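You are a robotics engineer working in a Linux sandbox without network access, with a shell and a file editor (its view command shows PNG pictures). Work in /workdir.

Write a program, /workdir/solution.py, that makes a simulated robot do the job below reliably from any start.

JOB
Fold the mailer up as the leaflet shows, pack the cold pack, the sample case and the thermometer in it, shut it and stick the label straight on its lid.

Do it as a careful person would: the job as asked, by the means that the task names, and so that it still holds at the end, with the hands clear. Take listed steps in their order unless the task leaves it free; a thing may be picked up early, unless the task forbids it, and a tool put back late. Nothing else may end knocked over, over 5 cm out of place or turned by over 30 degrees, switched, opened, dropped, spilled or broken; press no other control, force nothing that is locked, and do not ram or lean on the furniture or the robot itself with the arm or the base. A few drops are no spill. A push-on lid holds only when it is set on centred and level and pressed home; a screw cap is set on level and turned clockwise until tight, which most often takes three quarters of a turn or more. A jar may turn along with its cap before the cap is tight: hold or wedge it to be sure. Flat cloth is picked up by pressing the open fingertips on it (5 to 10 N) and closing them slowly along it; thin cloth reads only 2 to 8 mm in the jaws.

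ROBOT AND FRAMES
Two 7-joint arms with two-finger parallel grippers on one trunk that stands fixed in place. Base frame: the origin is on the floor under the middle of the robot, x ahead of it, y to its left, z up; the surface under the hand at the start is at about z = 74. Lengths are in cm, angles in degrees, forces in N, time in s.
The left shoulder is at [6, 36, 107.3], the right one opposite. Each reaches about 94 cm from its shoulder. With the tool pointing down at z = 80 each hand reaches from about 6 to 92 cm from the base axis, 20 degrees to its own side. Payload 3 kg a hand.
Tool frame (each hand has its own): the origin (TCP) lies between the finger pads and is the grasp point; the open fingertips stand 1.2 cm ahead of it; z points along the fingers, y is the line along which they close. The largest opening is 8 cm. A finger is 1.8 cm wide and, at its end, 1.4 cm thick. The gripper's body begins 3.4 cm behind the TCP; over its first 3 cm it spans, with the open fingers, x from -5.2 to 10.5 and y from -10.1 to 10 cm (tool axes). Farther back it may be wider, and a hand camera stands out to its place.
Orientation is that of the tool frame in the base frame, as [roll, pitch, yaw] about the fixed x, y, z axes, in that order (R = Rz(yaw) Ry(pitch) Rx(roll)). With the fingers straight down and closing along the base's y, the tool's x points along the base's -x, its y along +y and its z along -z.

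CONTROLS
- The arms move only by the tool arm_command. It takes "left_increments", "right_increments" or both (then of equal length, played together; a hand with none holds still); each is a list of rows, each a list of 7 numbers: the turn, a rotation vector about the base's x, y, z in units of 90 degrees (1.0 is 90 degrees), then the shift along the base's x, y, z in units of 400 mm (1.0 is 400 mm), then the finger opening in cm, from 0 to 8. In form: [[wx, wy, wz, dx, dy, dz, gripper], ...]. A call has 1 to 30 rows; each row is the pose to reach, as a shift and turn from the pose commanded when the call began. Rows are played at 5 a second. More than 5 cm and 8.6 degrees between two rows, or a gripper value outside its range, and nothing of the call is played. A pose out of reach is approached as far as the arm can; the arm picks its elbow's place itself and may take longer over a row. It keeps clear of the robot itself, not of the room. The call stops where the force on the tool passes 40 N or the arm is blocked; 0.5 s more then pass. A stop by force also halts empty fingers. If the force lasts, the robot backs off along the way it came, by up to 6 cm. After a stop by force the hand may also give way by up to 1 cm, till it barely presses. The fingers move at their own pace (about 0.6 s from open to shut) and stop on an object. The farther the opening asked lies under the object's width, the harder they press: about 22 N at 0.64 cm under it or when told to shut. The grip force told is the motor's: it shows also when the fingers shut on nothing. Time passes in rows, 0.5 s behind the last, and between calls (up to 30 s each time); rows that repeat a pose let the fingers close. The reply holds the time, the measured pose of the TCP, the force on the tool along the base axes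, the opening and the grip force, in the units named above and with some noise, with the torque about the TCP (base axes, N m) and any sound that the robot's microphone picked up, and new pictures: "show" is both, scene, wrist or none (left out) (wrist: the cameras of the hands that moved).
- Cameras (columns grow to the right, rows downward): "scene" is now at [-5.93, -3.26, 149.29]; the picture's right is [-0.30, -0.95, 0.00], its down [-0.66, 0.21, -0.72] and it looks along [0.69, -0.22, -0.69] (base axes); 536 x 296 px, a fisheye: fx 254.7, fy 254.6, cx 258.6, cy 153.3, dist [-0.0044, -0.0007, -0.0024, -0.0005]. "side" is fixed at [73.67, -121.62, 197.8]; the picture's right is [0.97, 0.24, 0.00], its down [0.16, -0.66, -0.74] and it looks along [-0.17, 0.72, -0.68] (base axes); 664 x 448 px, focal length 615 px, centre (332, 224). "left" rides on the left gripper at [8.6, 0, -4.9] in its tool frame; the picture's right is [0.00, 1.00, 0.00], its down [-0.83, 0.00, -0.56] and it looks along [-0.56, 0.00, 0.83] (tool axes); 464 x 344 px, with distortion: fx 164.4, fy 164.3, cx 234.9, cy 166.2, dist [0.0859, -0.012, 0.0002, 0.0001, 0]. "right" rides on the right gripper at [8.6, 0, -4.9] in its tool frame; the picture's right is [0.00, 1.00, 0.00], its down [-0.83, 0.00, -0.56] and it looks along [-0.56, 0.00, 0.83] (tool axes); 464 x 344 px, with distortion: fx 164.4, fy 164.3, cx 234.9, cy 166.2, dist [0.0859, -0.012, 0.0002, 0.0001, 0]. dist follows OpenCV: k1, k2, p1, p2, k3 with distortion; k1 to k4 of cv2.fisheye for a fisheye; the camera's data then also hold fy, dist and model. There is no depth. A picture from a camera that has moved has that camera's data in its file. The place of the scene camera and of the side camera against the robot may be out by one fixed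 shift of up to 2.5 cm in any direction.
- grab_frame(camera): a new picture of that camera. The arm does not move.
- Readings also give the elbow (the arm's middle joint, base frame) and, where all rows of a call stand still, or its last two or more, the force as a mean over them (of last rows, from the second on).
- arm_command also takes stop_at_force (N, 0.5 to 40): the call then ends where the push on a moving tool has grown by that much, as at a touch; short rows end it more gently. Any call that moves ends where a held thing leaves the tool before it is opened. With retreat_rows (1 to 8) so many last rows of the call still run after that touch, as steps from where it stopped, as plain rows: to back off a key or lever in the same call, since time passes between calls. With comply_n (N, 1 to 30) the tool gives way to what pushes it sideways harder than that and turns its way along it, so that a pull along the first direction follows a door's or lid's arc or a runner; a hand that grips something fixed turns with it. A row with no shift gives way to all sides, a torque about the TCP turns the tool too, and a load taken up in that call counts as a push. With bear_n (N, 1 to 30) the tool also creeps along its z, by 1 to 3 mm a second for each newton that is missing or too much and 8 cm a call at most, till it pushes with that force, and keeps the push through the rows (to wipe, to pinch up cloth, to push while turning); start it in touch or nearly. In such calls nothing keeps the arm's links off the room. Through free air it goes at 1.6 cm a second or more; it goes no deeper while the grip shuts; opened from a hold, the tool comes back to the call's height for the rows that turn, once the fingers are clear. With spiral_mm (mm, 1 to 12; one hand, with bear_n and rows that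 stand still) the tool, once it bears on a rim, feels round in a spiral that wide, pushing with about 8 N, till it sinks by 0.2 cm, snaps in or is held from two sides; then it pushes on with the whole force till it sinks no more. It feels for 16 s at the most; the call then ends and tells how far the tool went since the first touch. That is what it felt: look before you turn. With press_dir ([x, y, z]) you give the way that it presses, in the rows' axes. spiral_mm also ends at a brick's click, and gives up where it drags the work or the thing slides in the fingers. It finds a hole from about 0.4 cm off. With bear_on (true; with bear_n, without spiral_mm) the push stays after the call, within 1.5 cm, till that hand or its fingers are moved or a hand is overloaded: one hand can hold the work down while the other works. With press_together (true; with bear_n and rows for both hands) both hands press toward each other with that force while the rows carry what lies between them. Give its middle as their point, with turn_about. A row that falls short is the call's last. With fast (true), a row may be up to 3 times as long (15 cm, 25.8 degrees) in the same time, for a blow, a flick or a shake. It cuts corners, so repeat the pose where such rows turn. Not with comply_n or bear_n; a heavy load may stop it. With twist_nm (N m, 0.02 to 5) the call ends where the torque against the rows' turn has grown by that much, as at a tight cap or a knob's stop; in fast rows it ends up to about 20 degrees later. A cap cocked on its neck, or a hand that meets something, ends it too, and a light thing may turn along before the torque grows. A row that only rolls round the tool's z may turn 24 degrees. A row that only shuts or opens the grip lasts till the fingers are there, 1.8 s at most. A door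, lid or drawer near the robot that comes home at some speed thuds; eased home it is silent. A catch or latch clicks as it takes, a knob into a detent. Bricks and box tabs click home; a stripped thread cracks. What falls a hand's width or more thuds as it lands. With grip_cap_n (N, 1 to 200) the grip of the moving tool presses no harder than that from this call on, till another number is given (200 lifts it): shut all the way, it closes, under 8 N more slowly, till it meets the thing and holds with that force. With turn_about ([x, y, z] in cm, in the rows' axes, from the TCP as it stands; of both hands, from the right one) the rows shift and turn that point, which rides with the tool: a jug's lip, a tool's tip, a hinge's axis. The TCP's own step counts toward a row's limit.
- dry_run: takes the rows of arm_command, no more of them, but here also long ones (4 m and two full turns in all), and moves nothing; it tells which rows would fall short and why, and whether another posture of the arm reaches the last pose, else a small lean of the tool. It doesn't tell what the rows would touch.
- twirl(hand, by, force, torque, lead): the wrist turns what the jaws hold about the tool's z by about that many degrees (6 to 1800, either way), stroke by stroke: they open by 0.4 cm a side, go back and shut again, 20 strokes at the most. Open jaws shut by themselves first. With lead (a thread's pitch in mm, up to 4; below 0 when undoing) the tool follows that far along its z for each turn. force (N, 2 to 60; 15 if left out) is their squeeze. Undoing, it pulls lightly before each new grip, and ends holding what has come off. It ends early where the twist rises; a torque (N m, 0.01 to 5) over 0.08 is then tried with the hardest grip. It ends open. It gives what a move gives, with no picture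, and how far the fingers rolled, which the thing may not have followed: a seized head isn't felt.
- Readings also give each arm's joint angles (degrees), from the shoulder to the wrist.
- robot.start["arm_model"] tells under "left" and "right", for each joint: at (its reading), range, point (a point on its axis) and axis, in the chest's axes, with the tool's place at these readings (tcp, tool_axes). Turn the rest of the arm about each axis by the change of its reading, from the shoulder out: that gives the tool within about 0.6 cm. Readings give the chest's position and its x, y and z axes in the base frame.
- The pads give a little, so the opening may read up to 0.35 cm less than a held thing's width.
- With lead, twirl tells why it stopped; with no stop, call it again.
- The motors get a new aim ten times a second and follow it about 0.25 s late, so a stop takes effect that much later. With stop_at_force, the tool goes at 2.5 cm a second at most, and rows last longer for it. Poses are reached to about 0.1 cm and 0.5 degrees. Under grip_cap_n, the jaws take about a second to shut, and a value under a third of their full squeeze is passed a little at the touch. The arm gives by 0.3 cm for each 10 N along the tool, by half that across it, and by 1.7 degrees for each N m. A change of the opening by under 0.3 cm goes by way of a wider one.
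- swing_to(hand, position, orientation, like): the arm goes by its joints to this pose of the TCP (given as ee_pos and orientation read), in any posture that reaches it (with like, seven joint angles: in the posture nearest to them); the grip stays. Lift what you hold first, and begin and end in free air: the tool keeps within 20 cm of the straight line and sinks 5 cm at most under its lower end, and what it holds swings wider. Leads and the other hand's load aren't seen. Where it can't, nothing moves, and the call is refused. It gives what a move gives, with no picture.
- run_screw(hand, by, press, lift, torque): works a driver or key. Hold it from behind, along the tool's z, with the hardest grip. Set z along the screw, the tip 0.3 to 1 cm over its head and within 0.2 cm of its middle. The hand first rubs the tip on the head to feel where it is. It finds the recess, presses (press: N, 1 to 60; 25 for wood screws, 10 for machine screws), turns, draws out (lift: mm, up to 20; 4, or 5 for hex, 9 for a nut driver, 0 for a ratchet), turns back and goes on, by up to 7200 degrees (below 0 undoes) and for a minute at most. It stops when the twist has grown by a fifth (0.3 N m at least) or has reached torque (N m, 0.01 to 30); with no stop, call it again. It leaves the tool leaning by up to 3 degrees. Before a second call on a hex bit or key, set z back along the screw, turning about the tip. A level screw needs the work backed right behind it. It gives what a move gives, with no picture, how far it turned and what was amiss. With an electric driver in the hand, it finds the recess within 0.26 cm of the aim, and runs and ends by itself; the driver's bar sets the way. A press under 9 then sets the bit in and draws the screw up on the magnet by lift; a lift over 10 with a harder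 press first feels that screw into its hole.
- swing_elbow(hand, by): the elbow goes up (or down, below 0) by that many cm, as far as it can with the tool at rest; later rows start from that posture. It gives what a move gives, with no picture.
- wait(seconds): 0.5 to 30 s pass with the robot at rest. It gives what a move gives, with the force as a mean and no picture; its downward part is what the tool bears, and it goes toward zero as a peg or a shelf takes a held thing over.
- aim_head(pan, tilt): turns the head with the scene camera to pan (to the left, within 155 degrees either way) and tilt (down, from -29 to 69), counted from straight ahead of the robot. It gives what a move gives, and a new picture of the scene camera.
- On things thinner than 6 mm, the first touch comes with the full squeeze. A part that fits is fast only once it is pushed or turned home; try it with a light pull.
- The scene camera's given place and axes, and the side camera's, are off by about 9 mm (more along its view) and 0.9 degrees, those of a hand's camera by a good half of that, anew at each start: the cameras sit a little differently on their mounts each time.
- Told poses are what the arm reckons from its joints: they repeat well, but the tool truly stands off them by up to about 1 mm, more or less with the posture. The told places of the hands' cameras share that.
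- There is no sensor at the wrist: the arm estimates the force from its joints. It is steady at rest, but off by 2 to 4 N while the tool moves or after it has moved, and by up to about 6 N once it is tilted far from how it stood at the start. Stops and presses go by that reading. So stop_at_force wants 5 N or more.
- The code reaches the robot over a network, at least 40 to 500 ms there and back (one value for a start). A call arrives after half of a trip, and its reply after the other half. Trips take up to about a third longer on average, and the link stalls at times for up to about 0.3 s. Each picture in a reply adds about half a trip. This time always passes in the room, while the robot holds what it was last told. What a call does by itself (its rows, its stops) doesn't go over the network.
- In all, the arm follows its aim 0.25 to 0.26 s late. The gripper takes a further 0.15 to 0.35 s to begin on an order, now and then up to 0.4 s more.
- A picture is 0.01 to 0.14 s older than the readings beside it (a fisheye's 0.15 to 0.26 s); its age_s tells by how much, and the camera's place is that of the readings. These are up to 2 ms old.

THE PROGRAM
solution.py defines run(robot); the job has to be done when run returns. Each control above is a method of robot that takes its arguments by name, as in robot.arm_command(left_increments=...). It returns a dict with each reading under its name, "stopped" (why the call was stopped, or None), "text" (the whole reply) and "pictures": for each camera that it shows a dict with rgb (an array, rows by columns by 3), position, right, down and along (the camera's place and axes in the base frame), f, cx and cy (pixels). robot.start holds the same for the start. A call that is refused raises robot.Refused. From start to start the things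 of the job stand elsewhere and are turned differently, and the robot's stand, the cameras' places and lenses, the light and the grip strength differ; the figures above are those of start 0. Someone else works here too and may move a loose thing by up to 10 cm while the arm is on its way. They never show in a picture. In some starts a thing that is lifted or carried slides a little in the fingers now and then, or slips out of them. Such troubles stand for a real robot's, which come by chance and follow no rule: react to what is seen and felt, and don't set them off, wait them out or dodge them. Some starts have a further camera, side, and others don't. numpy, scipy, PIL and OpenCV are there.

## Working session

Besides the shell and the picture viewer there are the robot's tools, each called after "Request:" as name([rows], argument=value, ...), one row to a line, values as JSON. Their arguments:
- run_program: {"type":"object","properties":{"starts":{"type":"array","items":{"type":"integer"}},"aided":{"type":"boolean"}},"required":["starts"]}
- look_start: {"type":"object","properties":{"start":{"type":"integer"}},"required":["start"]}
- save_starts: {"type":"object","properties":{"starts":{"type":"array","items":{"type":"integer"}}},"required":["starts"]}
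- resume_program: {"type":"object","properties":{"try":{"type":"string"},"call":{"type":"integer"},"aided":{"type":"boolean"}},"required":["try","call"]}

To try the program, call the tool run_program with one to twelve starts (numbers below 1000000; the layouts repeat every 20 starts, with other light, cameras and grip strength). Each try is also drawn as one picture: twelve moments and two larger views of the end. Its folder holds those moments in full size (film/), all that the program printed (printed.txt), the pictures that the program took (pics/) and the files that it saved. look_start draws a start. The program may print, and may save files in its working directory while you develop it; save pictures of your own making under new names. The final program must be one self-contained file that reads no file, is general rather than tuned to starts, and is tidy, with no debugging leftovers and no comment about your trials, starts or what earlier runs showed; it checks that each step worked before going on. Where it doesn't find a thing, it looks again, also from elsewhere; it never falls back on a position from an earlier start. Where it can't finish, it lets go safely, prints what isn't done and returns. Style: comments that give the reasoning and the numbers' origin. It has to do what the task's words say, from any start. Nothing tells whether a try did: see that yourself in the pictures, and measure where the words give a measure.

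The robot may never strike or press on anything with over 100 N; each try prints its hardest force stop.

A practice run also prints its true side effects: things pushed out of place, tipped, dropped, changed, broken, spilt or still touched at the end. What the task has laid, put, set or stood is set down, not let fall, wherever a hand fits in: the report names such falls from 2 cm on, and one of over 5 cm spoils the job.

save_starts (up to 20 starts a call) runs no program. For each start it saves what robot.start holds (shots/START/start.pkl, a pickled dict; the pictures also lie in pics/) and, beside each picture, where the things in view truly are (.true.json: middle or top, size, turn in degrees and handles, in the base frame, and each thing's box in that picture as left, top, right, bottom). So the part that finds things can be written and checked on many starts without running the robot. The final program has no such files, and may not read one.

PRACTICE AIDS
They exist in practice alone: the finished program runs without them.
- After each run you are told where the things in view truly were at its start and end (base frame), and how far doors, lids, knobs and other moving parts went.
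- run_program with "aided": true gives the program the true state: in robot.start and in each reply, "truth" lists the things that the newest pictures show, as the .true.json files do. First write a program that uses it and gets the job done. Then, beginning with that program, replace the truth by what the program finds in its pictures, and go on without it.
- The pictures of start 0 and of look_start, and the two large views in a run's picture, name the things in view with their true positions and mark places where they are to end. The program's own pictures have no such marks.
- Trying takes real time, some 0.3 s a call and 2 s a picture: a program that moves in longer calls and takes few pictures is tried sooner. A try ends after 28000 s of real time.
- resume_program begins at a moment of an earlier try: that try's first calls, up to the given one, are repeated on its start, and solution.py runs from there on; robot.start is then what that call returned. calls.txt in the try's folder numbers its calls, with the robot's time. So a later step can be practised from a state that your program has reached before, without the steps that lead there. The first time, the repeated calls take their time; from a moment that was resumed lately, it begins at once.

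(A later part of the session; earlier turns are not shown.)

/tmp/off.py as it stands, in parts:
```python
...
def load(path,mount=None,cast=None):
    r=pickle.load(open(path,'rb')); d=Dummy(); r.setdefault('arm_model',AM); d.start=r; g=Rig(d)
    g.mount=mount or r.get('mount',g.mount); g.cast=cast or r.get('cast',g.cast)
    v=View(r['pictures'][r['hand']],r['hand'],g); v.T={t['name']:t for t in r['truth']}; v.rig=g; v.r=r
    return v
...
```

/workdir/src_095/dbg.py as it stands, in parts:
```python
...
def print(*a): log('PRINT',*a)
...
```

View /workdir/pics/m.png

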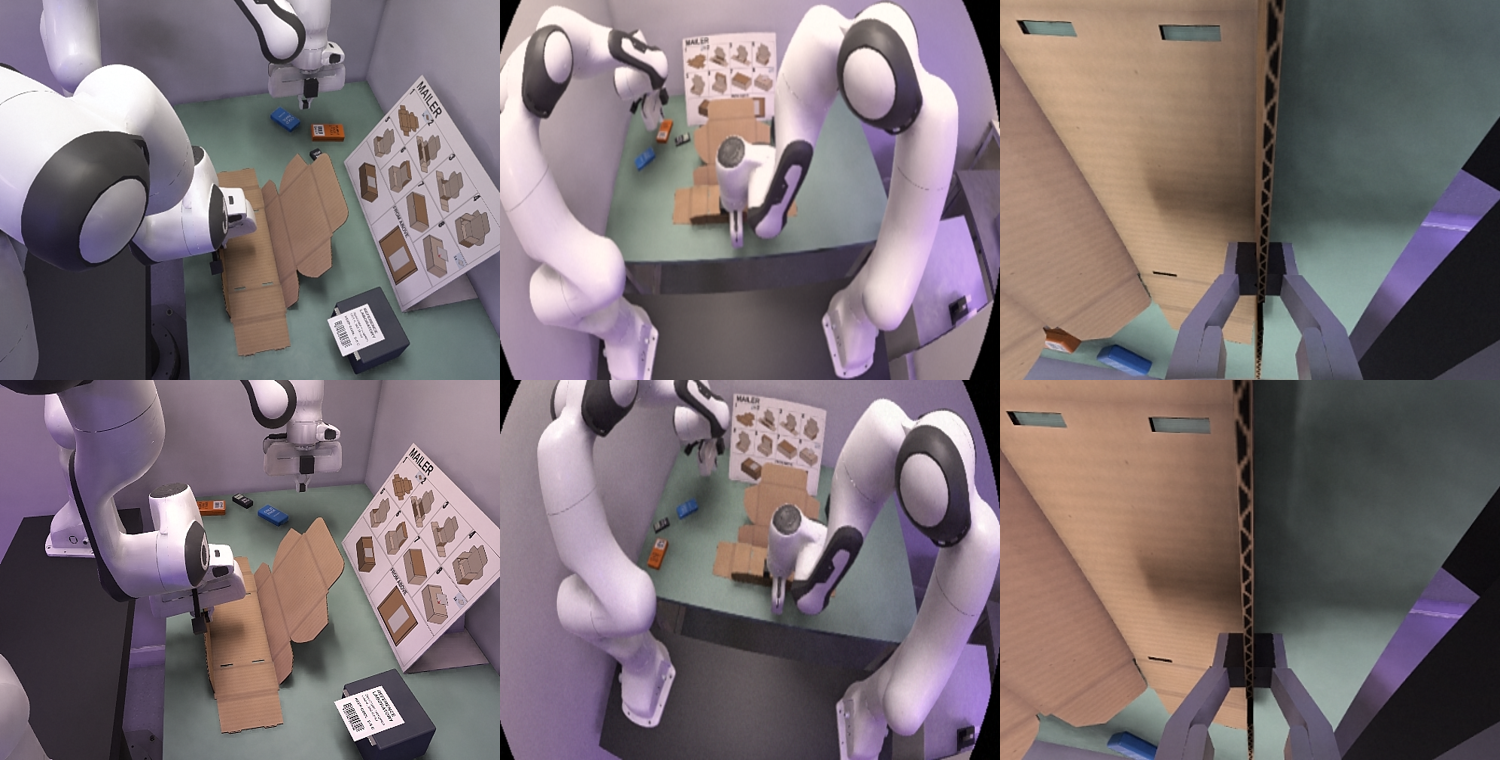

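```bash
cd /workdir && python3 - <<'E'
import pickle,glob,re
def moves(d):
    out=[]
    with open(d+'/moves.pkl','rb') as f:
        while True:
            try: out.append(pickle.load(f))
            except EOFError: return out
for d in ('runs/095_start105','runs/095_start132'):
    for n,k,r in moves(d):
        if r['stopped'] and '40' in r['stopped']:
            print(d,n,r['stopped']); print('\n'.join(l for l in r['text'].split('\n') if not l.startswith(('left_','chest','head'))))
E
grep -h "passed 40\|40 N" runs/09[0-5]*/log.txt runs/08[5-9]*/log.txt | grep TEXT | sed -E 's/TEXT [0-9]+ //' | cut -c1-140 | sed -E 's/:[0-9]+//g' | sort | uniq -c | sort -rn | head -40
```

```text
runs/095_start105 arm_command stopped in row 26 (right hand): the force on the tool passed its limit at 40 N (the readings are from after the stop); the commanded pose is now the measured one
clock: 322.9
right_ee_pos: [35.02, -0.45, 79.04]
right_orientation: [-171.4, -1.6, -90.5]
right_contact_force: [-0.1, -0.3, 1.5]
right_torque: [0.08, -0.11, 0.09]
right_opening: 0.28
right_grip_force: 40.0
right_joint angles: [39.9, 20.1, 7.3, 143.7, -41.0, 15.2, -3.5]
right_elbow: [19.6, -23.29, 134.21]
right joints allow a turn about the tool's z of: [200.0, -220.0]
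stops so far: 1, the hardest at 40 N
stopped in row 26 (right hand): the force on the tool passed its limit at 40 N (the readings are from after the stop); the commanded pose is now the measured one
runs/095_start132 arm_command stopped in row 26 (right hand): the force on the tool passed its limit at 40 N (the readings are from after the stop); the commanded pose is now the measured one
clock: 260.5
right_ee_pos: [34.95, -3.51, 78.96]
right_orientation: [-171.2, -1.7, -90.4]
right_contact_force: [-3.6, 1.0, 1.6]
right_torque: [-0.27, -0.45, -0.18]
right_opening: 0.26
right_grip_force: 45.1
right_joint angles: [46.1, 17.8, -1.4, 148.4, -39.0, 11.2, -6.8]
right_elbow: [18.29, -23.49, 134.9]
right joints allow a turn about the tool's z of: [200.0, -220.0]
stops so far: 1, the hardest at 40 N
stopped in row 26 (right hand): the force on the tool passed its limit at 40 N (the readings are from after the stop); the commanded pose is now the measured one
      6    lift_front_wall stopped in row 2 (left hand): the force on the tool passed its limit at 40 N (the readings are from after the stop);
      5    pack pick stopped in row 5 (left hand): the force on the tool passed its limit at 40 N (the readings are from after the stop); 
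      2    fold_back_wall stopped in row 26 (right hand): the force on the tool passed its limit at 40 N (the readings are from after the stop)
      1    roll_flap seat_tabs stopped in row 2 (left hand): the force on the tool passed its limit at 40 N (the readings are from after t
      1    pick reach_item stopped in row 2 (left hand): the force on the tool passed its limit at 40 N (the readings are from after the s
      1    pick draw_out stopped in row 2 (left hand): the force on the tool passed its limit at 40 N (the readings are from after the sto
      1    pack find_item stopped (left hand): the force on the tool passed its limit at 40 N (the readings are from after the stop); the c
      1    make_way stopped in row 2 (left hand): the force on the tool passed its limit at 40 N (the readings are from after the stop); the co
      1    lift_front_wall stopped in row 5 (right hand): the force on the tool passed its limit at 40 N (the readings are from after the stop)
      1    lift_front_wall stopped in row 4 (left hand): the force on the tool passed its limit at 40 N (the readings are from after the stop);
      1    lift_front_wall stopped in row 17 (left hand): the force on the tool passed its limit at 40 N (the readings are from after the stop)
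      1    lay_label peel_label stopped in row 3 (right hand): the force on the tool passed its limit at 40 N (the readings are from after
      1    fold_back_wall stopped in row 2 (right hand): the force on the tool passed its limit at 40 N (the readings are from after the stop);
      1     stopped (left hand): the force on the tool passed its limit at 40 N (the readings are from after the stop); the commanded pose is now th
```

```bash
cd /workdir && python3 - <<'E'
import pickle,glob,re,numpy as np
def moves(d):
    out=[]
    with open(d+'/moves.pkl','rb') as f:
        while True:
            try: out.append(pickle.load(f))
            except EOFError: return out
for d in sorted(glob.glob('runs/09[2-5]*')+glob.glob('runs/08[6-9]*')):
    try: M=moves(d)
    except Exception: continue
    for i,(n,k,r) in enumerate(M):
        if n=='arm_command' and i and 'right_increments' in k:
            p=M[i-1][2]
            if abs(p['right_ee_pos'][2]-87.3)<0.3 and abs(p['right_ee_pos'][0]-60)<4 and p['right_opening']<0.5 and abs(p['right_ee_pos'][1])<9:
                j=i
                while M[j][2]['right_ee_pos'][2]>79.5: j+=1
                r=M[j][2]
                print(d[5:],j-i,np.round(p['right_joint angles']).astype(int),np.round(r['right_joint angles']).astype(int),round(r['clock']-p['clock'],1),r['right_contact_force'],r['right_ee_pos'],bool(r['stopped']))
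                break
E
cat dev/off.py | head -40
```

```text
086_start60 0 [ 18  45  13  80   2  80 -62] [ 43  19   0 147 -37  11 -10] 5.9 [0.6, 0.9, -0.1] [35.96, -3.44, 78.93] False
086_start61 0 [ 16  46  17  79  -1  80 -60] [ 41  19   4 146 -39  13  -7] 6.1 [-0.4, -1.7, 6.0] [35.98, -2.44, 79.03] False
086_start65 0 [ 15  47  21  78  -3  80 -57] [ 39  20   8 144 -42  15  -3] 5.9 [-1.1, -2.7, 6.3] [34.98, -0.46, 78.97] False
086_start68 0 [ 19  52  20  68  -3  84 -55] [ 41  23   8 138 -36  18  -6] 5.9 [1.0, -1.7, 6.7] [35.97, 2.58, 79.08] False
086_start71 0 [ 19  37  13  94   4  73 -61] [ 47  16   1 152 -44  11   1] 5.9 [-1.2, -1.8, 6.1] [30.96, -3.49, 78.96] False
086_start72 0 [ 20  48  14  75   1  82 -60] [ 45  20   2 143 -34  14 -10] 5.9 [-2.5, -1.3, 6.0] [36.02, -0.44, 79.01] False
086_start73 0 [ 19  45  11  80   3  80 -63] [ 45  19  -1 147 -34  11 -12] 5.9 [2.5, -0.5, 1.1] [35.97, -3.46, 78.91] False
086_start75 0 [ 19  44  13  82   2  78 -61] [ 45  19   1 147 -36  12  -8] 6.1 [-2.6, -0.2, 2.0] [34.93, -2.44, 78.98] False
092_start101 0 [ 16  46  16  79  -1  80 -60] [ 42  19   3 146 -38  13  -8] 5.8 [-0.6, -3.4, 4.7] [35.94, -2.43, 78.95] False
092_start104 0 [ 17  44  14  82   1  79 -61] [ 43  18   1 148 -39  12  -8] 5.9 [-0.8, -1.7, 1.0] [35.35, -3.55, 78.93] False
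092_start105 0 [ 14  48  23  78  -4  80 -56] [ 37  20  10 144 -43  15  -3] 6.2 [-1.6, -0.2, 1.9] [34.98, -0.47, 78.92] False
092_start108 0 [ 19  52  19  69  -2  84 -56] [ 42  23   7 139 -36  17  -7] 5.9 [-2.5, 0.2, 5.6] [35.91, 2.58, 79.01] False
092_start110 0 [ 16  45  15  80   0  80 -61] [ 41  18   2 147 -39  12  -8] 5.9 [-0.3, -0.3, 7.7] [36.01, -3.46, 79.02] False
095_start105 0 [ 15  47  20  78  -3  80 -57] [ 40  20   7 144 -41  15  -4] 6.2 [-0.1, -0.3, 1.5] [35.02, -0.45, 79.04] True
095_start120 0 [ 18  45  13  80   2  80 -62] [ 44  19   0 147 -37  12 -10] 5.9 [-2.8, -0.4, 2.8] [35.95, -3.53, 78.88] False
095_start121 0 [ 14  47  20  79  -3  80 -58] [ 37  19   7 145 -41  14  -6] 5.9 [-0.4, 0.7, 0.6] [35.9, -2.47, 78.99] False
095_start124 0 [ 13  44  20  83  -2  79 -59] [ 38  18   6 148 -43  13  -4] 5.9 [0.7, -1.0, 7.9] [34.97, -3.45, 79.04] False
095_start128 0 [ 18  53  21  69  -4  84 -55] [ 40  23   9 138 -38  18  -5] 5.9 [0.7, 0.0, 6.8] [35.96, 2.56, 79.05] False
095_start132 0 [ 18  43  12  84   2  78 -62] [ 46  18  -1 148 -39  11  -7] 6.4 [-3.6, 1.0, 1.6] [34.95, -3.51, 78.96] True
095_start136 0 [ 17  39  17  91   2  74 -58] [ 45  18   5 149 -42  13   1] 6.0 [0.3, 0.4, 1.3] [30.97, -1.45, 78.89] False
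095_start138 0 [ 18  41  14  86   2  77 -61] [ 45  17   0 149 -40  11  -5] 6.3 [0.7, 0.0, 5.5] [33.94, -3.41, 79.0] False
"""offline helpers"""
import sys,pickle,glob,os,time; os.environ['OMP_NUM_THREADS']=os.environ['OPENBLAS_NUM_THREADS']='1'
SRC=''.join(open(f).read() for f in sorted(glob.glob('/workdir/src/p[0-9]*.py'))); open('/tmp/all.py','w').write(SRC); exec(compile(SRC,'/tmp/all.py','exec'))
exec(open('/workdir/src/am.py').read())
def fm(a,n=1): return ','.join(f'{x:.{n}f}' for x in np.ravel(a))
class Dummy: pass
def load(path,mount=None,cast=None):
    r=pickle.load(open(path,'rb')); d=Dummy(); r.setdefault('arm_model',AM); d.start=r; g=Rig(d)
    g.mount=mount or r.get('mount',g.mount); g.cast=cast or r.get('cast',g.cast)
    v=View(r['pictures'][r['hand']],r['hand'],g); v.T={t['name']:t for t in r['truth']}; v.rig=g; v.r=r
    return v
def tf(v,n='mailer',z=74): t=v.T[n]; return Frame(*t['centre'][:2],t['yaw'],z)
def show(v,parts=(),k=1,mat=None):
    im=np.clip(v.rgb*(125/v.rgb.mean()),0,255).astype('u1')[:,:,::-1] if mat is None else np.dstack([v.rating[m]*255 for m in mat]).astype('u1')
    im=cv2.resize((im*(.5+.5*v.clear[...,None])).astype('u1'),None,fx=k,fy=k,interpolation=cv2.INTER_CUBIC)
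    for p in parts: cv2.polylines(im,[cv2.convexHull((((p+.5)*k-.5)*8).astype('i4'))],True,(0,255,255),1,cv2.LINE_AA,3)
    return im
def mont(ims,c,path='/workdir/pics/m.png'):
    ims=list(ims); ims+=[ims[0]*0]*(-len(ims)%c); cv2.imwrite(path,np.vstack([np.hstack(ims[i:i+c]) for i in range(0,len(ims),c)]))
def job(v):
    d=dict(v.r['state']); j=Labeller(v.rig)
    for k in('count','mount','cast','aim'): d.pop(k)
    j.items={n:Frame(*p) for n,p in d.pop('items').items()}
    for k in('box','label'): d[k]=d[k] and Frame(*d[k])
    vars(j).update(d); return j
def K(run,k): return load(glob.glob(f'/workdir/runs/{run}/k{k:03d}.pkl')[0])

def moves(p):
    f=open(glob.glob(f'/workdir/runs/{p}/moves.pkl')[0],'rb'); out=[]
    while True:
        try: out.append(pickle.load(f))
        except EOFError: return out
```

```bash
cd /workdir && cat src/p7_pack.py
```

```text
# ------------------------------------------------------------------ packing, shutting, labelling

# Per item: the fingertips' height over its foot when it is gripped; in the box its u, the hand's
# lean (which lifts the hand's body over the nearer side wall) and the fingertips' height.
STOWAGE = {'cold pack': (0.45, 4.6, 11, 1.9), 'sample case': (0.45, -4.6, -11, 1.9),
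           'thermometer': (0.55, 0, 0, 2.55)}
HAND_RADIUS = 11.5   # out to the camera's corner
# Hands that lean away from the wall, from the robot and from the box. The last three keep the
# wrist off the left shoulder in the table's near corner; past 50 degrees, the body would lie on an item.
LEANS = [axes(*angles) for angles in ((90, -70, 30), (-90, -55, 30), (0, 0, 30), (-90, 90, 30), (90, 90, 30),
                                      (140, -40, 42), (120, -60, 48), (110, -70, 49))]


class Packer(Folder):
    """Packs the box and shuts it."""

    def __init__(self, rig):
        super().__init__(rig)
        self.picked_at = None   # where the left hand took up the item that it carries
        self.inside = None      # what the box looked like inside before that item

    def cramped(self, name, pose):
        """By how much the left hand at an item is too near the wall, the leaflet, the mailer or an item."""
        blocks, wrist = hand_shape(pose.grip), pose.tip - np.outer(WRIST, pose.R[:, 2])
        corners = pose.tip + np.concatenate(blocks) @ pose.R.T
        card = self.box.point(np.concatenate([rim(panel) for panel in mailer_shape(self.folds)]))
        local = (card - pose.tip) @ pose.R
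        to_card = min(cdist(card, wrist[:2]).min() - 6,
                      *(np.maximum(block.min(0) - local, local - block.max(0)).max(1).min() for block in blocks[:3]))
        to_items = self.room_for(name, rim(corners[corners[:, 2] < TABLE_Z + 1.5])).min(initial=9)
        to_wall = self.wall - max(corners[:, 1].max(), wrist[0, 1] + 6)
        to_leaflet = max(self.leaflet - 3, pose.tip[0]) - wrist[0, 0]
        return max(0, 1.5 - to_wall, -to_leaflet, 1.2 - to_card, 1.5 - 3 * to_items)

    def easiest(self, name, poses, stroke=0):
        """The easiest of some poses for the left hand at an item, and its strain; a lean adds to that."""
        def strain(pose):
            way = self.gate(pose, 16), raised(pose, 6), pose, pose._replace(tip=pose.tip + stroke)
            return (HARD * max(self.cramped(name, at) for at in way[2:]) + 15 * (1 + pose.R[2, 2])
                    + self.rig.posture('left', *way)[1])
        return min(((pose, strain(pose)) for pose in poses), key=lambda option: option[1])

    def grasps(self, name):
        return [self.items[name].pose(STOWAGE[name][0] * Z, axes(camera), ITEMS[name][0] + 2.2)
                for camera in (90, -90)]

    def free_spot(self, name, room, dragged=False):
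        """A near spot where the left hand gets its fingers round an item; a dragged one needs a clear way."""
        item = self.items[name]
        reach = np.linalg.norm((GRID - self.rig.arms['left'].shoulder)[..., :2], axis=-1)
        spots = GRID[self.table_top(7) & (GRID_Y < self.wall - HAND_RADIUS - 1) & (GRID_Y > 18)
                     & (reach > 35) & (reach < 68)]
        ways = (np.linspace(item.origin, spots, 12) - GRID[0, 0])[..., 1::-1]
        outline = np.uint8(distance_to(PATCH, Frame(0, 0, item.yaw), footprint(ITEMS[name])) < 0.5)
        to_card, to_items = (sample(cv2.erode(np.full(room.shape, gaps, np.float32), outline), ways)
                             for gaps in (room, self.room_for(name)))
        # The card only pushes an item along, but another item leaves no room for a finger (3 cm).
        cost = 10 * np.maximum(0, 2.5 - to_card[-1]) + 40 * np.maximum(0, 3.2 - to_items[-1])
        cost += np.linalg.norm(spots - item.origin, axis=1) * (1 + 3 * dragged * np.maximum(0, 1 - to_items).mean(0))
        return spots[cost.argmin()]

    def gate(self, pose, height):
        """The nearest pose at a height where the left hand can turn, off the wall and its shoulder."""
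        return pose._replace(tip=BASE.point([max(pose.tip[0], 43), min(pose.tip[1], self.wall - 17), height]))

    def reach_item(self, name, pose, stroke=0):
        """Brings the left hand over an item and looks again; tells whether it still lies there."""
        rig, item, hover = self.rig, self.items[name], raised(pose, 6)

        def come_over():
            if rig.distance({'left': hover}) > 12:
                self.leave_table(16)
                rig.swing('left', self.gate(hover, 16), hover, pose, pose._replace(tip=pose.tip + stroke))
            rig.move('left', hover._replace(grip=8), rest=2)
        come_over()
        if not self.spot_item(name, rig.look('left'), distance_to(GRID, item, footprint(ITEMS[name])) < 5):
            self.leave_table(16)
            self.find_item(name)
            if apart(item, self.items[name], 180) < 3:   # it was only hard to see from close by
                come_over()
        return apart(item, self.items[name], 180) < 3

    def leave_table(self, height):
        """Lifts the left hand over the items (2 cm high), and only then away from the wall."""
        if self.rig.aim['left'].tip[2] < TABLE_Z + height:
            self.rig.rise('left', 4)
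            self.rig.move('left', self.gate(self.rig.aim['left'], height), step=2.5)

    def draw_out(self, name):
        """The hand can't stand upright over this item: draws it out under its leaning fingertips."""
        item, (width, length, height) = self.items[name], ITEMS[name]
        mailer = [rect(-25, 25, -9, 14)] if self.locked else FLAT   # the box with room for a hand, or the blank
        spot = self.free_spot(name, distance_to(GRID, self.box, mailer), dragged=True)
        leading_end = np.clip(item.local(spot)[1], 2 - length / 2, length / 2 - 2)
        contact = item.point([0, leading_end, height + 0.4])
        poses = [Pose(contact + R @ (np.sign(R[2].round(2)) * [HALF_WIDTH, FINGER, 0]), R, 0) for R in LEANS]
        pose, _ = self.easiest(name, poses, spot - item.origin)
        if self.reach_item(name, pose, spot - item.origin):
            pose = pose._replace(tip=pose.tip + self.items[name].origin - item.origin)
            self.rig.press('left', pose, 8, (width - height) * (name in self.fallen))   # the arm errs by 4 N
            self.rig.shift('left', spot - self.items[name].origin, step=0.3)
            self.rig.rise('left', 7)
            self.items[name] = Frame(*spot[:2], item.yaw)

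    def pick(self, name):
        """Grips an item across its width, after a last look from close by; it may have been moved."""
        rig = self.rig
        for _ in range(6):
            pose, strain = self.easiest(name, self.grasps(name))
            if strain > HARD / 4:
                self.draw_out(name)
            elif self.reach_item(name, pose):
                pose, strain = self.easiest(name, [min(self.grasps(name), key=lambda p: rig.distance({'left': p}))])
                if strain < HARD:
                    rig.move('left', raised(pose, 3), step=1.5)
                    if rig.touch('left', 3, 10, step=0.3) is not None:
                        raise Failed(f'a finger has met something on its way round the {name}')
                    rig.grip('left', 0)
                    self.picked_at = pose
                    return self.feel_item(name)
        raise Failed(f'the hand does not get at the {name}')

    def feel_item(self, name):
        """The item's width in the fingers. One that has fallen on its edge fits under the lid that way too."""
        width = self.rig.opening('left')
        if min(abs(width - size) for size in ITEMS[name][::2]) > 0.5:
            self.fallen.add(name)
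            raise Failed(f'the {name} is not in the fingers')
        return width

    def release(self, by):
        self.picked_at = None
        self.rig.grip('left', self.rig.opening('left') + by)

    def put_back(self):
        """Sets a carried item down where it came from."""
        rig, pose = self.rig, self.picked_at
        if pose and rig.opening('left') > 1:
            above = Pose(pose.tip + 3 * Z, pose.R, 0)
            if rig.distance({'left': above}) > 6:
                self.leave_table(12)
                rig.swing('left', self.gate(above, 12), above)
            rig.move('left', above)
            rig.touch('left', 3)
            self.release(1.5)
        self.picked_at = None

    def clearance(self):
        """How far each point of the grid is from where the mailer is, or is going to be folded."""
        place, room = self.box.place(), distance_to(GRID, self.box, [rect(-5, 5, -16, 0)])
        for step in ('back wall', 'left flap', 'right ears', 'left roll'):
            for place in [place] + self.way(place, step):
                room = np.minimum(room, distance_to(GRID, Frame(*place), FLAT if step == 'back wall' else FLAPS))
        return room

    def make_way(self):
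        """Sets aside the items that the blank would run into as it is turned and folded."""
        room, now = self.clearance(), distance_to(GRID, self.box, FLAT)
        for name in sorted(self.items, key=lambda name: -self.items[name].origin[1]):
            under = distance_to(GRID, self.items[name], footprint(ITEMS[name])) < 0.5
            if room[under].min() < min(1, now[under].min() - 0.3):
                self.pick(name)
                item, spot = self.items[name], self.free_spot(name, room)
                for by in (3 * Z, spot - item.origin, -2 * Z):   # just over the other items
                    self.rig.shift('left', by, step=1.5)
                self.feel_item(name)
                self.rig.touch('left', 0.95)
                self.release(1.6)
                self.items[name] = Frame(*spot[:2], item.yaw)
                self.leave_table(12)
        self.rig.home('left')

    def look_inside(self):
        """The tints at each square centimetre inside the box, always seen from the same place."""
        view = self.rig.look_at('left', self.box.point([0, 0, 2]), self.box.yaw - 90, 22, 34)
        spots = np.dstack(np.meshgrid(np.arange(-8.5, 9), np.arange(-5., 6), 2))
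        return sample(view.tints(), view.project(self.box.point(spots)))

    def in_box(self, name, width):
        """Whether the inside has changed over much of an item's area; glare spoils its own colour."""
        now = self.look_inside()
        changed = np.linalg.norm((now - self.inside) * [1, 1, 0.4], axis=-1) > 0.25
        if changed.sum() < 0.5 * width * ITEMS[name][1]:
            return False
        self.inside = now
        return True

    def pack(self, name):
        """Sets an item down in the box, with the right camera watching where the box stands."""
        rig, (_, u, lean, z) = self.rig, STOWAGE[name]
        self.watch('right')
        if self.inside is None:
            self.inside = self.look_inside()
        if name not in self.items and self.in_box(name, ITEMS[name][0]):
            print(f'The {name} has left the fingers early, and lies in the box.')
            return
        self.find_item(name)
        self.pick(name)
        del self.items[name]
        R = axes(-90, 180, lean)
        self.leave_table(12)
        for spot in ([-28, -4, 12], [u, -1, 10]):   # it turns at the first, clear of the lid's wing
            self.feel_item(name)
            box = self.approach('left', lambda box: box.pose(spot, R))
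        width = self.feel_item(name)
        rig.move('left', box.pose([u, 0.4, 9], R), box.pose([u, 0.4, z + 2.4], R), step=1.5)
        rig.touch('left', 2.4, 8)
        self.release(0.55)   # just enough: the side wall is right behind the finger
        rig.draw_back('left', 9)
        rig.move('left', box.pose([-8, -6, 22], axes(-90), 8))
        if not self.in_box(name, width):
            raise Failed(f'the {name} is not in the box')

    def take_side(self, hand):
        """Has a hand hold the box by a side wall, at the work place, with the front and the lid free."""
        if self.holder != hand:
            self.let_go()
            self.watch(hand)
            box = self.approach(hand, lambda box: side_pose(box, hand, 4, 7))
            self.rig.move(hand, side_pose(box, hand, 4, 4), side_pose(box, hand, 3))
            self.pinch(hand, side_pose(box, hand), 3 * CARD)
        self.carry(self.way(self.box.place(), 'box'))
        self.watch(OTHER[hand])

    def fold_wing(self, hand):
        """Pushes a wing round and pinches it nearly flat on the lid; it then stays square."""
        self.take_side(OTHER[hand])
        rig, box = self.rig, self.box
        aside = raised(wing_pose(box, hand, 0, -4, 3), 6)
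        rig.swing(hand, aside._replace(tip=aside.tip - 7 * box.R[:, 1]))
        rig.move(hand, aside, wing_pose(box, hand, 0, 1.2, 3), wing_pose(box, hand, 0, 1.2))
        rig.move(hand, *[wing_pose(box, hand, a) for a in (15, 30, 50, 70, 90, 110, 130, 155)], step=0.6)
        rig.move(hand, lid_edge_pose(box, hand, 6.3, -0.45, 1.05), rest=3)
        rig.move(hand, *[wing_pose(box, hand, a) for a in (155, 130, 110, 91)],
                 wing_pose(box, hand, 90, 0, 2), step=0.6)
        rig.move(hand, aside._replace(tip=aside.tip - 7 * box.R[:, 1]))
        self.folds[hand + ' wing'] = 90
        self.check(hand, **{hand + '_wing': 75})

    def fold_tuck(self):
        """Creases the tuck far enough for a finger to get behind it."""
        self.take_side('left')
        rig, box = self.rig, self.box
        rig.move('right', tuck_pinch_pose(box, 90, 0, 6, 9), tuck_pinch_pose(box, 90, 0, 6))
        if abs(rig.grip('right', 0) - CARD) > 0.2:
            raise Failed('the fingers have missed the tuck')
        rig.move('right', *[tuck_pinch_pose(box, *angles) for angles in
                            ((92, 15), (98, 35), (105, 55), (112, 72), (95, 35))], turn=4)
        rig.grip('right', 3)
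        rig.draw_back('right', 6)
        self.folds['tuck'] = 32
        self.check('right', tuck=22)

    def shut_lid(self):
        """One finger on the tuck brings the lid down and steers the tuck in behind the front wall."""
        rig = self.rig
        if self.folds['lid'] < 15:
            self.take_side('right')
            self.let_go()
        self.watch('left')
        box = self.approach('left', lambda box: box.pose([0, 9, 28], axes(180)))
        if self.crowding(box.place(), [rect(-11, 11, 0, 16)]) > 1.5:
            raise Failed('there is no room for a hand behind the box')

        def steer(*stages):   # a lid that is partly down already is taken from where it is
            way = [tuck_push_pose(box, min(lid, 95 - self.folds['lid']), max(tuck, self.folds['tuck']), *gap)
                   for lid, tuck, *gap in stages]
            rig.move('left', *way, step=0.6, turn=4)

        def backstop(u, v, z):   # the right hand keeps the box from sliding away under that push
            return box.pose([u, 7.55 + v, 5.3 + z], axes(90, 90, 28), 8)
        steer((95, 33, 1), (95, 38), (93, 52), (90, 68), (87, 86), (82, 97), (72, 106), (56, 110))
        rig.swing('right', backstop(26, 2, 14))
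        rig.move('right', backstop(0, 2.5, 3), backstop(0, 1.5, 0))
        rig.move('right', backstop(0, 0, 0), step=0.5)
        steer((46, 112), (36, 112), (27, 112), (22, 109), (19, 105))
        # The tuck is in. The fingers go down before the wall, so that the hand's body shuts the lid.
        rig.move('left', *[box.pose([0, -10.2, z], rot(X, 5) @ axes(180, 180, lean))
                           for z, lean in ((6.5, 20), (2.6, 0))], step=0.4, turn=3)
        rig.touch('left', 1.8, 12)
        rig.rise('left', 16)
        rig.move('right', backstop(0, 2.5, 3), backstop(26, 2, 14))
        self.folds.update(lid=90, tuck=89)
        self.locked.update(back=90)
        self.check('left', lid=84, tuck=75)


# The label is held 1.5 cm from its free end, sloping down from the fingers: the least slope at
# which the hand's body clears the table.
PINCH, SLOPE = -3.25, 42


class Labeller(Packer):
    """Takes the label from its feeder to the lid."""

    def __init__(self, rig):
        super().__init__(rig)
        self.hold = None   # of the label in the right hand: its shift (u, v), and the hand's turn on it

    def label_pose(self, frame, v, z, grip=0):
        """The pose that brings the label's pinched spot to (v, z) over a frame, in line with it."""
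        *shift, turn = self.hold
        return frame.pose([0, v, z] - rot(X, -SLOPE) @ [*shift, 0],
                          rot(X, 90 - SLOPE) @ axes(180 * (turn > 0), 0, turn), grip)

    def label_place(self):
        """As in the leaflet: upright on the lid, a little right of its middle."""
        return Frame(*self.box.point(1.5 * X)[:2], self.box.yaw, TABLE_Z + LID_TOP)

    def peel_label(self):
        """Pinches the label's free end, rising so that the lower finger clears the feeder, and peels it up."""
        rig = self.rig
        rig.home('left')

        def astride(back, grip, up=0):
            return self.label_pose(self.label, -2.35 - back * cosd(SLOPE), back * sind(SLOPE) + up, grip)

        def way_in():
            above = astride(3.5, 5, 5)
            return above._replace(tip=above.tip - 8 * above.R[:, 2]), above, astride(3.5, 5), astride(1.2, 5)

        def strain(turn):   # the fingers come from the left corner: the arm can't get straight before the feeder
            self.hold = (0, 0, turn)
            return abs(turn) + rig.posture('right', *way_in(), astride(0, 0, 8))[1]
        self.see_label()
        self.hold = (0, 0, min((-45, -54, -62, -70), key=strain))
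        rig.swing('right', *way_in())
        rig.move('right', *way_in(), step=1)
        rig.move('right', astride(1.5, 2.5), rest=3)
        rig.move('right', astride(1.2, 0, 0.6), rest=3)
        rig.move('right', *[self.label_pose(self.label, *spot) for spot in
                            ((-3.25, 1.8), (-2.95, 2.8), (-2.45, 4.8), (-2.25, 7.8))], step=0.3)
        rig.draw_back('right', 8)

    def holds_label(self):
        return self.hold is not None and self.rig.opening('right') < 0.15

    def inspect(self, hover):
        """The left camera, from behind, measures the box's place and how the label sits in the hand."""
        for azimuth, pitch, distance in ((15, 0, 36), (25, -10, 38), (5, 10, 38)):
            view = self.rig.look_at('left', hover.point(-3 * Z), azimuth, pitch, distance)
            held = hover.hinged(PINCH, -SLOPE)

            def draw(values):
                u, v, turn, droop = values
                corners = (block_shape(LABEL)[0] - PINCH * Y) @ (rot(X, -droop) @ rot(Z, turn)).T
                return [view.pixels([corners + [u, v + PINCH, 0]], held)]
            guesses = itertools.product((-1, 0, 1), (0, 1), range(-40, 41, 10), (0, 10))
            guess = max(guesses, key=lambda values: view.votes['paper'][
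                fill(view.votes['paper'].shape, [draw(values)[0][0] / 2]) > 0].sum())
            off, share = fit_outline([view], 'paper', draw, guess, np.array([1, 0.5, 10, 5]), (5, 4, 3))
            if self.see_box(view) and share > 0.6:
                return off[:3]
        raise Failed('the label is not in sight in the fingers')

    def stick_label(self):
        """The far end lands first, and the label bends as the fingers come down."""
        rig, place = self.rig, self.label_place()
        rig.travel('right', self.label_pose(place, -0.8, 9))
        rig.move('right', *[self.label_pose(place, *spot) for spot in
                            ((-0.8, 6.3), (-1.95, 5), (-2.75, 3.6), (-3.1, 2.5), (-3.15, 1.8))], step=0.3)
        # The glue clings to the lower finger too, so the other hand pins the far end down first.
        pin = place.pose([0, 3.1, 1.2], axes(90, 90, 35), 1.5)
        rig.travel('left', raised(pin, 6))
        rig.press('left', pin, 5)
        rig.move('right', self.label_pose(place, -2.75, 2.25, 1.2), rest=3)
        rig.move('right', self.label_pose(place, -8, 2.25, 1.2), step=0.25)
        self.hold = None
        rig.draw_back('right', 6)
        rig.draw_back('left', 16)

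    def lay_label(self):
        """Lines the label up over the lid, till neither it nor the box has shifted, and sticks it on."""
        if not self.holds_label():
            self.watch('left')
            self.peel_label()
        for _ in range(3):
            place = self.label_place()
            hover = Frame(*place.point(2.25 * Y)[:2], place.yaw, place.origin[2] + 10)
            self.rig.travel('right', self.label_pose(hover, PINCH, 0))
            u, v, turn = self.inspect(hover)
            self.hold = np.add(self.hold, (u, v, -turn))
            if apart(place, self.label_place()) < 1 and abs(turn) < 5:
                break
        self.stick_label()

    def press_label(self):
        """Presses the label down all along, so that it holds, and checks that it has stayed straight."""
        rig = self.rig
        for hand in HANDS:
            rig.rise(hand, 16)
            rig.home(hand)
        label = self.see_stuck_label()
        rig.travel('left', label.pose([0, 3.8, 6], axes(-90), 2))
        for v in (3.8, 1.9, 0, -1.9, -3.8):   # a fingertip's width at a time, toward the loose end
            rig.move('left', label.pose([0, v, 2.5], axes(-90), 2), label.pose([0, v, 0.6], axes(-90), 2))
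            rig.touch('left', 1.5, 6)
            rig.rise('left', 9)
        self.see_stuck_label()

    def see_stuck_label(self):
        """The label's frame on the lid, if the lid is still shut and the label lies straight on it."""
        self.rig.rise('left', 18)
        self.check('left', lid=82)
        place = self.label_place()
        for turn, pitch in ((-90, 25), (-135, 10)):
            view = self.rig.look_at('left', place.origin, place.yaw + turn, pitch, 26)
            label, share = fit_block(view, 'paper', LABEL, place, 2)
            if share > 0.6 and abs(wrap(label.yaw - place.yaw, 180)) < 8 and apart(label, place, 180) < 4:
                return Frame(*label.origin[:2], place.yaw, place.origin[2])
        raise Failed('the label does not lie straight on the lid')
```

```bash
cd /workdir && cat src/p1_model.py; cat dev/ed.py; grep -vE 'click, click' runs/095_start128/log.txt | sed -n '/== 12/,/== 14/p' | cut -c1-200 | head -50
```

```text
# ---------------------------------------------------------------------- the things and their sizes
# All sizes were measured in hand-camera pictures of the things.

CARD = 0.3          # the card's thickness; creases turn about its middle
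HALF_DEPTH = 6.4    # from the middle of the floor to the front and back creases
LID = 12.45         # from the lid's hinge to the tuck's crease
TUCK = 5.85
LID_TOP = 6.5       # the shut lid's height
ITEMS = {'cold pack': (5.0, 9.0, 1.8), 'sample case': (5.2, 10.0, 2.0), 'thermometer': (3.2, 7.0, 1.6)}
LABEL = (7.0, 9.5, 0.02)
LABEL_Z = TABLE_Z + 7.5   # the top of the feeder


def rect(u0, u1, v0, v1):
    return np.array([(u0, v0), (u1, v0), (u1, v1), (u0, v1)], float)


FLOOR = rect(-10.3, 10.3, -HALF_DEPTH, HALF_DEPTH)
FEEDER = rect(-6, 6, -2.3, 9.5)   # in the label's frame; the label's front end hangs over it


def blank_panels():
    """name: (parent, a point of the crease, its axis, outline in the flat blank)."""
    ear = np.array([(10, 6.65), (16, 6.65), (16, 10.9), (13.6, 12.2), (10, 12.5)])
    wing = np.array([(9.17, 13), (10.6, 13.4), (12.4, 14.9), (13.9, 17), (14.65, 19.1), (14.55, 22.65),
                     (9.17, 24.6)])
    inner = np.array([(17.3, -6.1), (23.5, -5.8), (23.5, 5.8), (17.3, 6.1)])
    tuck = np.array([(-8.8, 25.15), (8.8, 25.15), (8.6, 29.7), (7.2, 30.9), (-7.2, 30.9), (-8.6, 29.7)])
    panels = {'floor': (None, 0 * X, X, FLOOR),
              'front': ('floor', -6.4 * Y, -X, rect(-10, 10, -12.65, -6.4)),
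              'back': ('floor', 6.4 * Y, X, rect(-10, 10, 6.4, 12.7)),
              'lid': ('back', 12.7 * Y, X, rect(-9.17, 9.17, 12.7, 25.15)),
              'tuck': ('lid', 25.15 * Y, X, tuck)}
    for side, s in SIGN.items():
        for name, parent, u, outline in (
                ('front ear', 'front', 10, ear * [1, -1]), ('back ear', 'back', 10, ear),
                ('outer', 'floor', 10.3, rect(10.3, 16.63, -6.4, 6.4)),
                ('top', side + ' outer', 16.63, rect(16.63, 17.3, -6.1, 6.1)),
                ('inner', side + ' top', 17.3, inner), ('wing', 'lid', 9.17, wing)):
            panels[f'{side} {name}'] = (parent, s * u * X, -s * Y, outline * [s, 1])
    return panels


PANELS = blank_panels()


def slab(outline, height):
    return np.array([(u, v, z) for z in (0, height) for u, v in outline])


def rim(corners):
    """Points all round an outline."""
    return np.concatenate(np.linspace(corners, np.roll(corners, 1, 0), 5))


SLABS = {name: slab(panel[3], CARD) for name, panel in PANELS.items()}


def mailer_shape(folds):
    """The corners of each panel, for creases folded by these angles."""
    placed = {None: (np.eye(3), np.zeros(3))}
    for name, (parent, point, axis, _) in PANELS.items():
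        R, shift = placed[parent]
        turned = R @ rot(axis, folds[name]) if folds.get(name) else R
        placed[name] = turned, shift + (R - turned) @ (point + Z * CARD / 2)
    return [SLABS[name] @ placed[name][0].T + placed[name][1] for name in PANELS]


def block_shape(size):
    return [slab(rect(-size[0] / 2, size[0] / 2, -size[1] / 2, size[1] / 2), size[2])]


def hand_shape(opening):
    """Fingers, body and camera as blocks in tool axes, from the fingertips (task text)."""
    def block(x0, x1, y0, y1, near, far):
        return slab(rect(x0, x1, y0, y1), near - far) - near * Z
    half = opening / 2
    blocks = [block(-2, 2, -10.1, 10.1, 4.6, 7), block(-5.2, 3.2, -10.3, 10.3, 7, 14),
              block(3, 11.3, -2.1, 2.1, 6.9, 11.6)]
    for s in (-1, 1):
        blocks += [block(-0.9, 0.9, s * half, s * (half + 1.5), 0, 2),
                   np.r_[block(-0.9, 0.9, s * half, s * (half + 1.5), 1, 2),
                         block(-1.1, 1.1, s * half, s * (half + 2.7), 3.6, 4.8)]]
    return blocks

"""ed.rep(file, old, new) / ed.cut(file, start, end, new) with checks"""
import glob
def path(n): return glob.glob(f'/workdir/src/{n}*.py')[0]
def rep(n,a,b):
    s=open(path(n)).read(); assert s.count(a)==1,(n,s.count(a),a[:60]); open(path(n),'w').write(s.replace(a,b))
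def cut(n,a,z,b):
    s=open(path(n)).read(); assert s.count(a)==1,(n,s.count(a),a[:60]); i=s.index(a); j=s.index(z,i+1) if z else len(s); open(path(n),'w').write(s[:i]+b+s[j:])
== 12 pack the sample case call 468 t=810
  k50r 0.95 48,-2,-91 err -0.0,-0.0,-0.7
  k51 item 1.00 58,39,-68 err 0.0,0.0,-1.1
  k51 item 1.00 58,39,-63 err 0.0,-0.0,4.2
  k51 item 1.00 58,39,109 err -0.0,0.2,-3.8
  k51 item 1.00 58,39,-68 err 0.0,0.0,-1.0
  k51 item 0.79 44,47,-26 err 0.0,0.1,-0.4
  k51 item 0.66 44,47,-30 err -0.2,-0.4,-4.2
  k51 item 0.57 43,47,-10 err -0.6,0.3,16.5
  k51 item 0.72 44,47,-25 err -0.3,-0.5,0.8
  k52 item 1.00 58,39,-67 err 0.1,-0.1,0.2
  k52 item 0.42 58,39,-33 err 0.1,-0.2,34.4
  k52 item 0.50 58,40,88 err -0.2,1.3,-25.5
  k52 item 1.00 58,39,-67 err 0.1,-0.1,0.2
  k53r 0.95 48,-2,-91 err 0.0,-0.0,-0.8
  k54r 0.95 48,-2,-91 err -0.0,-0.1,-0.8
  k55r 0.95 48,-2,-91 err 0.0,-0.0,-0.8
   TEXT 484 pack:1767 approach:1211 heard: thud | stopped in row 6 (left hand): the held thing left the tool; the commanded pose is now the measured one
  k56r 0.93 48,-2,-91 err -0.1,-0.1,-0.6
FAIL Failed('the sample case is not in the fingers') pack:1768 feel_item:1691
  truth BW=86 FW=88 LBE=90 LFE=90 LIW=94 LOW=90 LWT=85 RBE=90 RFE=90 RIW=88 ROW=90 RWT=91 [47.8, -2.2, 74.1] -90.0
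PRINT A try to pack the sample case failed: the sample case is not in the fingers.
== 12 pack the sample case call 497 t=846
  k57r 0.97 48,-2,-91 err 0.0,0.0,-0.7
  k59 item 0.66 45,23,-90 err 0.1,-0.2,1.0
  k59 item 0.58 43,21,4 err -2.0,-1.9,-85.0
  k59 item 0.57 43,25,4 err -2.4,2.2,-85.1
  k59 item 0.41 49,50,-92 err 4.0,27.3,-0.6
  k59 item 0.49 75,18,-23 err 29.7,-4.8,68.5
  k59 item 0.41 49,50,88 err 4.0,27.3,-0.9
  k60 item 1.00 45,23,-91 err 0.1,0.0,0.5
  k60 item 0.37 47,21,-3 err 2.1,-2.1,87.6
  k60 item 1.00 45,23,89 err 0.1,0.1,0.3
  k60 item 0.48 47,24,-71 err 1.5,0.9,20.2
  k60 item 0.23 49,27,-5 err 4.4,3.8,86.1
  k60 item 0.50 46,25,50 err 1.4,2.0,-39.2
  k60 item 0.85 44,47,-28 err 0.1,-0.1,-1.5
  k60 item 0.85 44,47,-27 err 0.1,-0.1,-0.8
  k60 item 0.85 44,47,-25 err 0.0,-0.2,1.0
  k60 item 0.88 44,47,-27 err 0.1,-0.1,-0.9
  k61 item 0.93 45,23,-90 err -0.1,-0.0,0.5
  k61 item 0.34 47,21,11 err 2.4,-2.3,-78.1
  k61 item 0.93 45,23,90 err -0.1,-0.0,0.5
  k61 item 0.93 45,23,90 err -0.1,-0.0,0.5
  k61 item 0.32 47,23,-81 err 1.9,0.2,9.6
  k61 item 0.22 49,22,-38 err 4.1,-1.2,53.5
  k61 item 0.29 49,23,74 err 4.0,-0.6,-15.0
  k61 item 0.37 45,23,91 err -0.1,-0.0,1.6
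  k62r 0.96 48,-2,-91 err 0.0,-0.0,-0.8
  k63r 0.96 48,-2,-91 err 0.0,-0.0,-0.8
```

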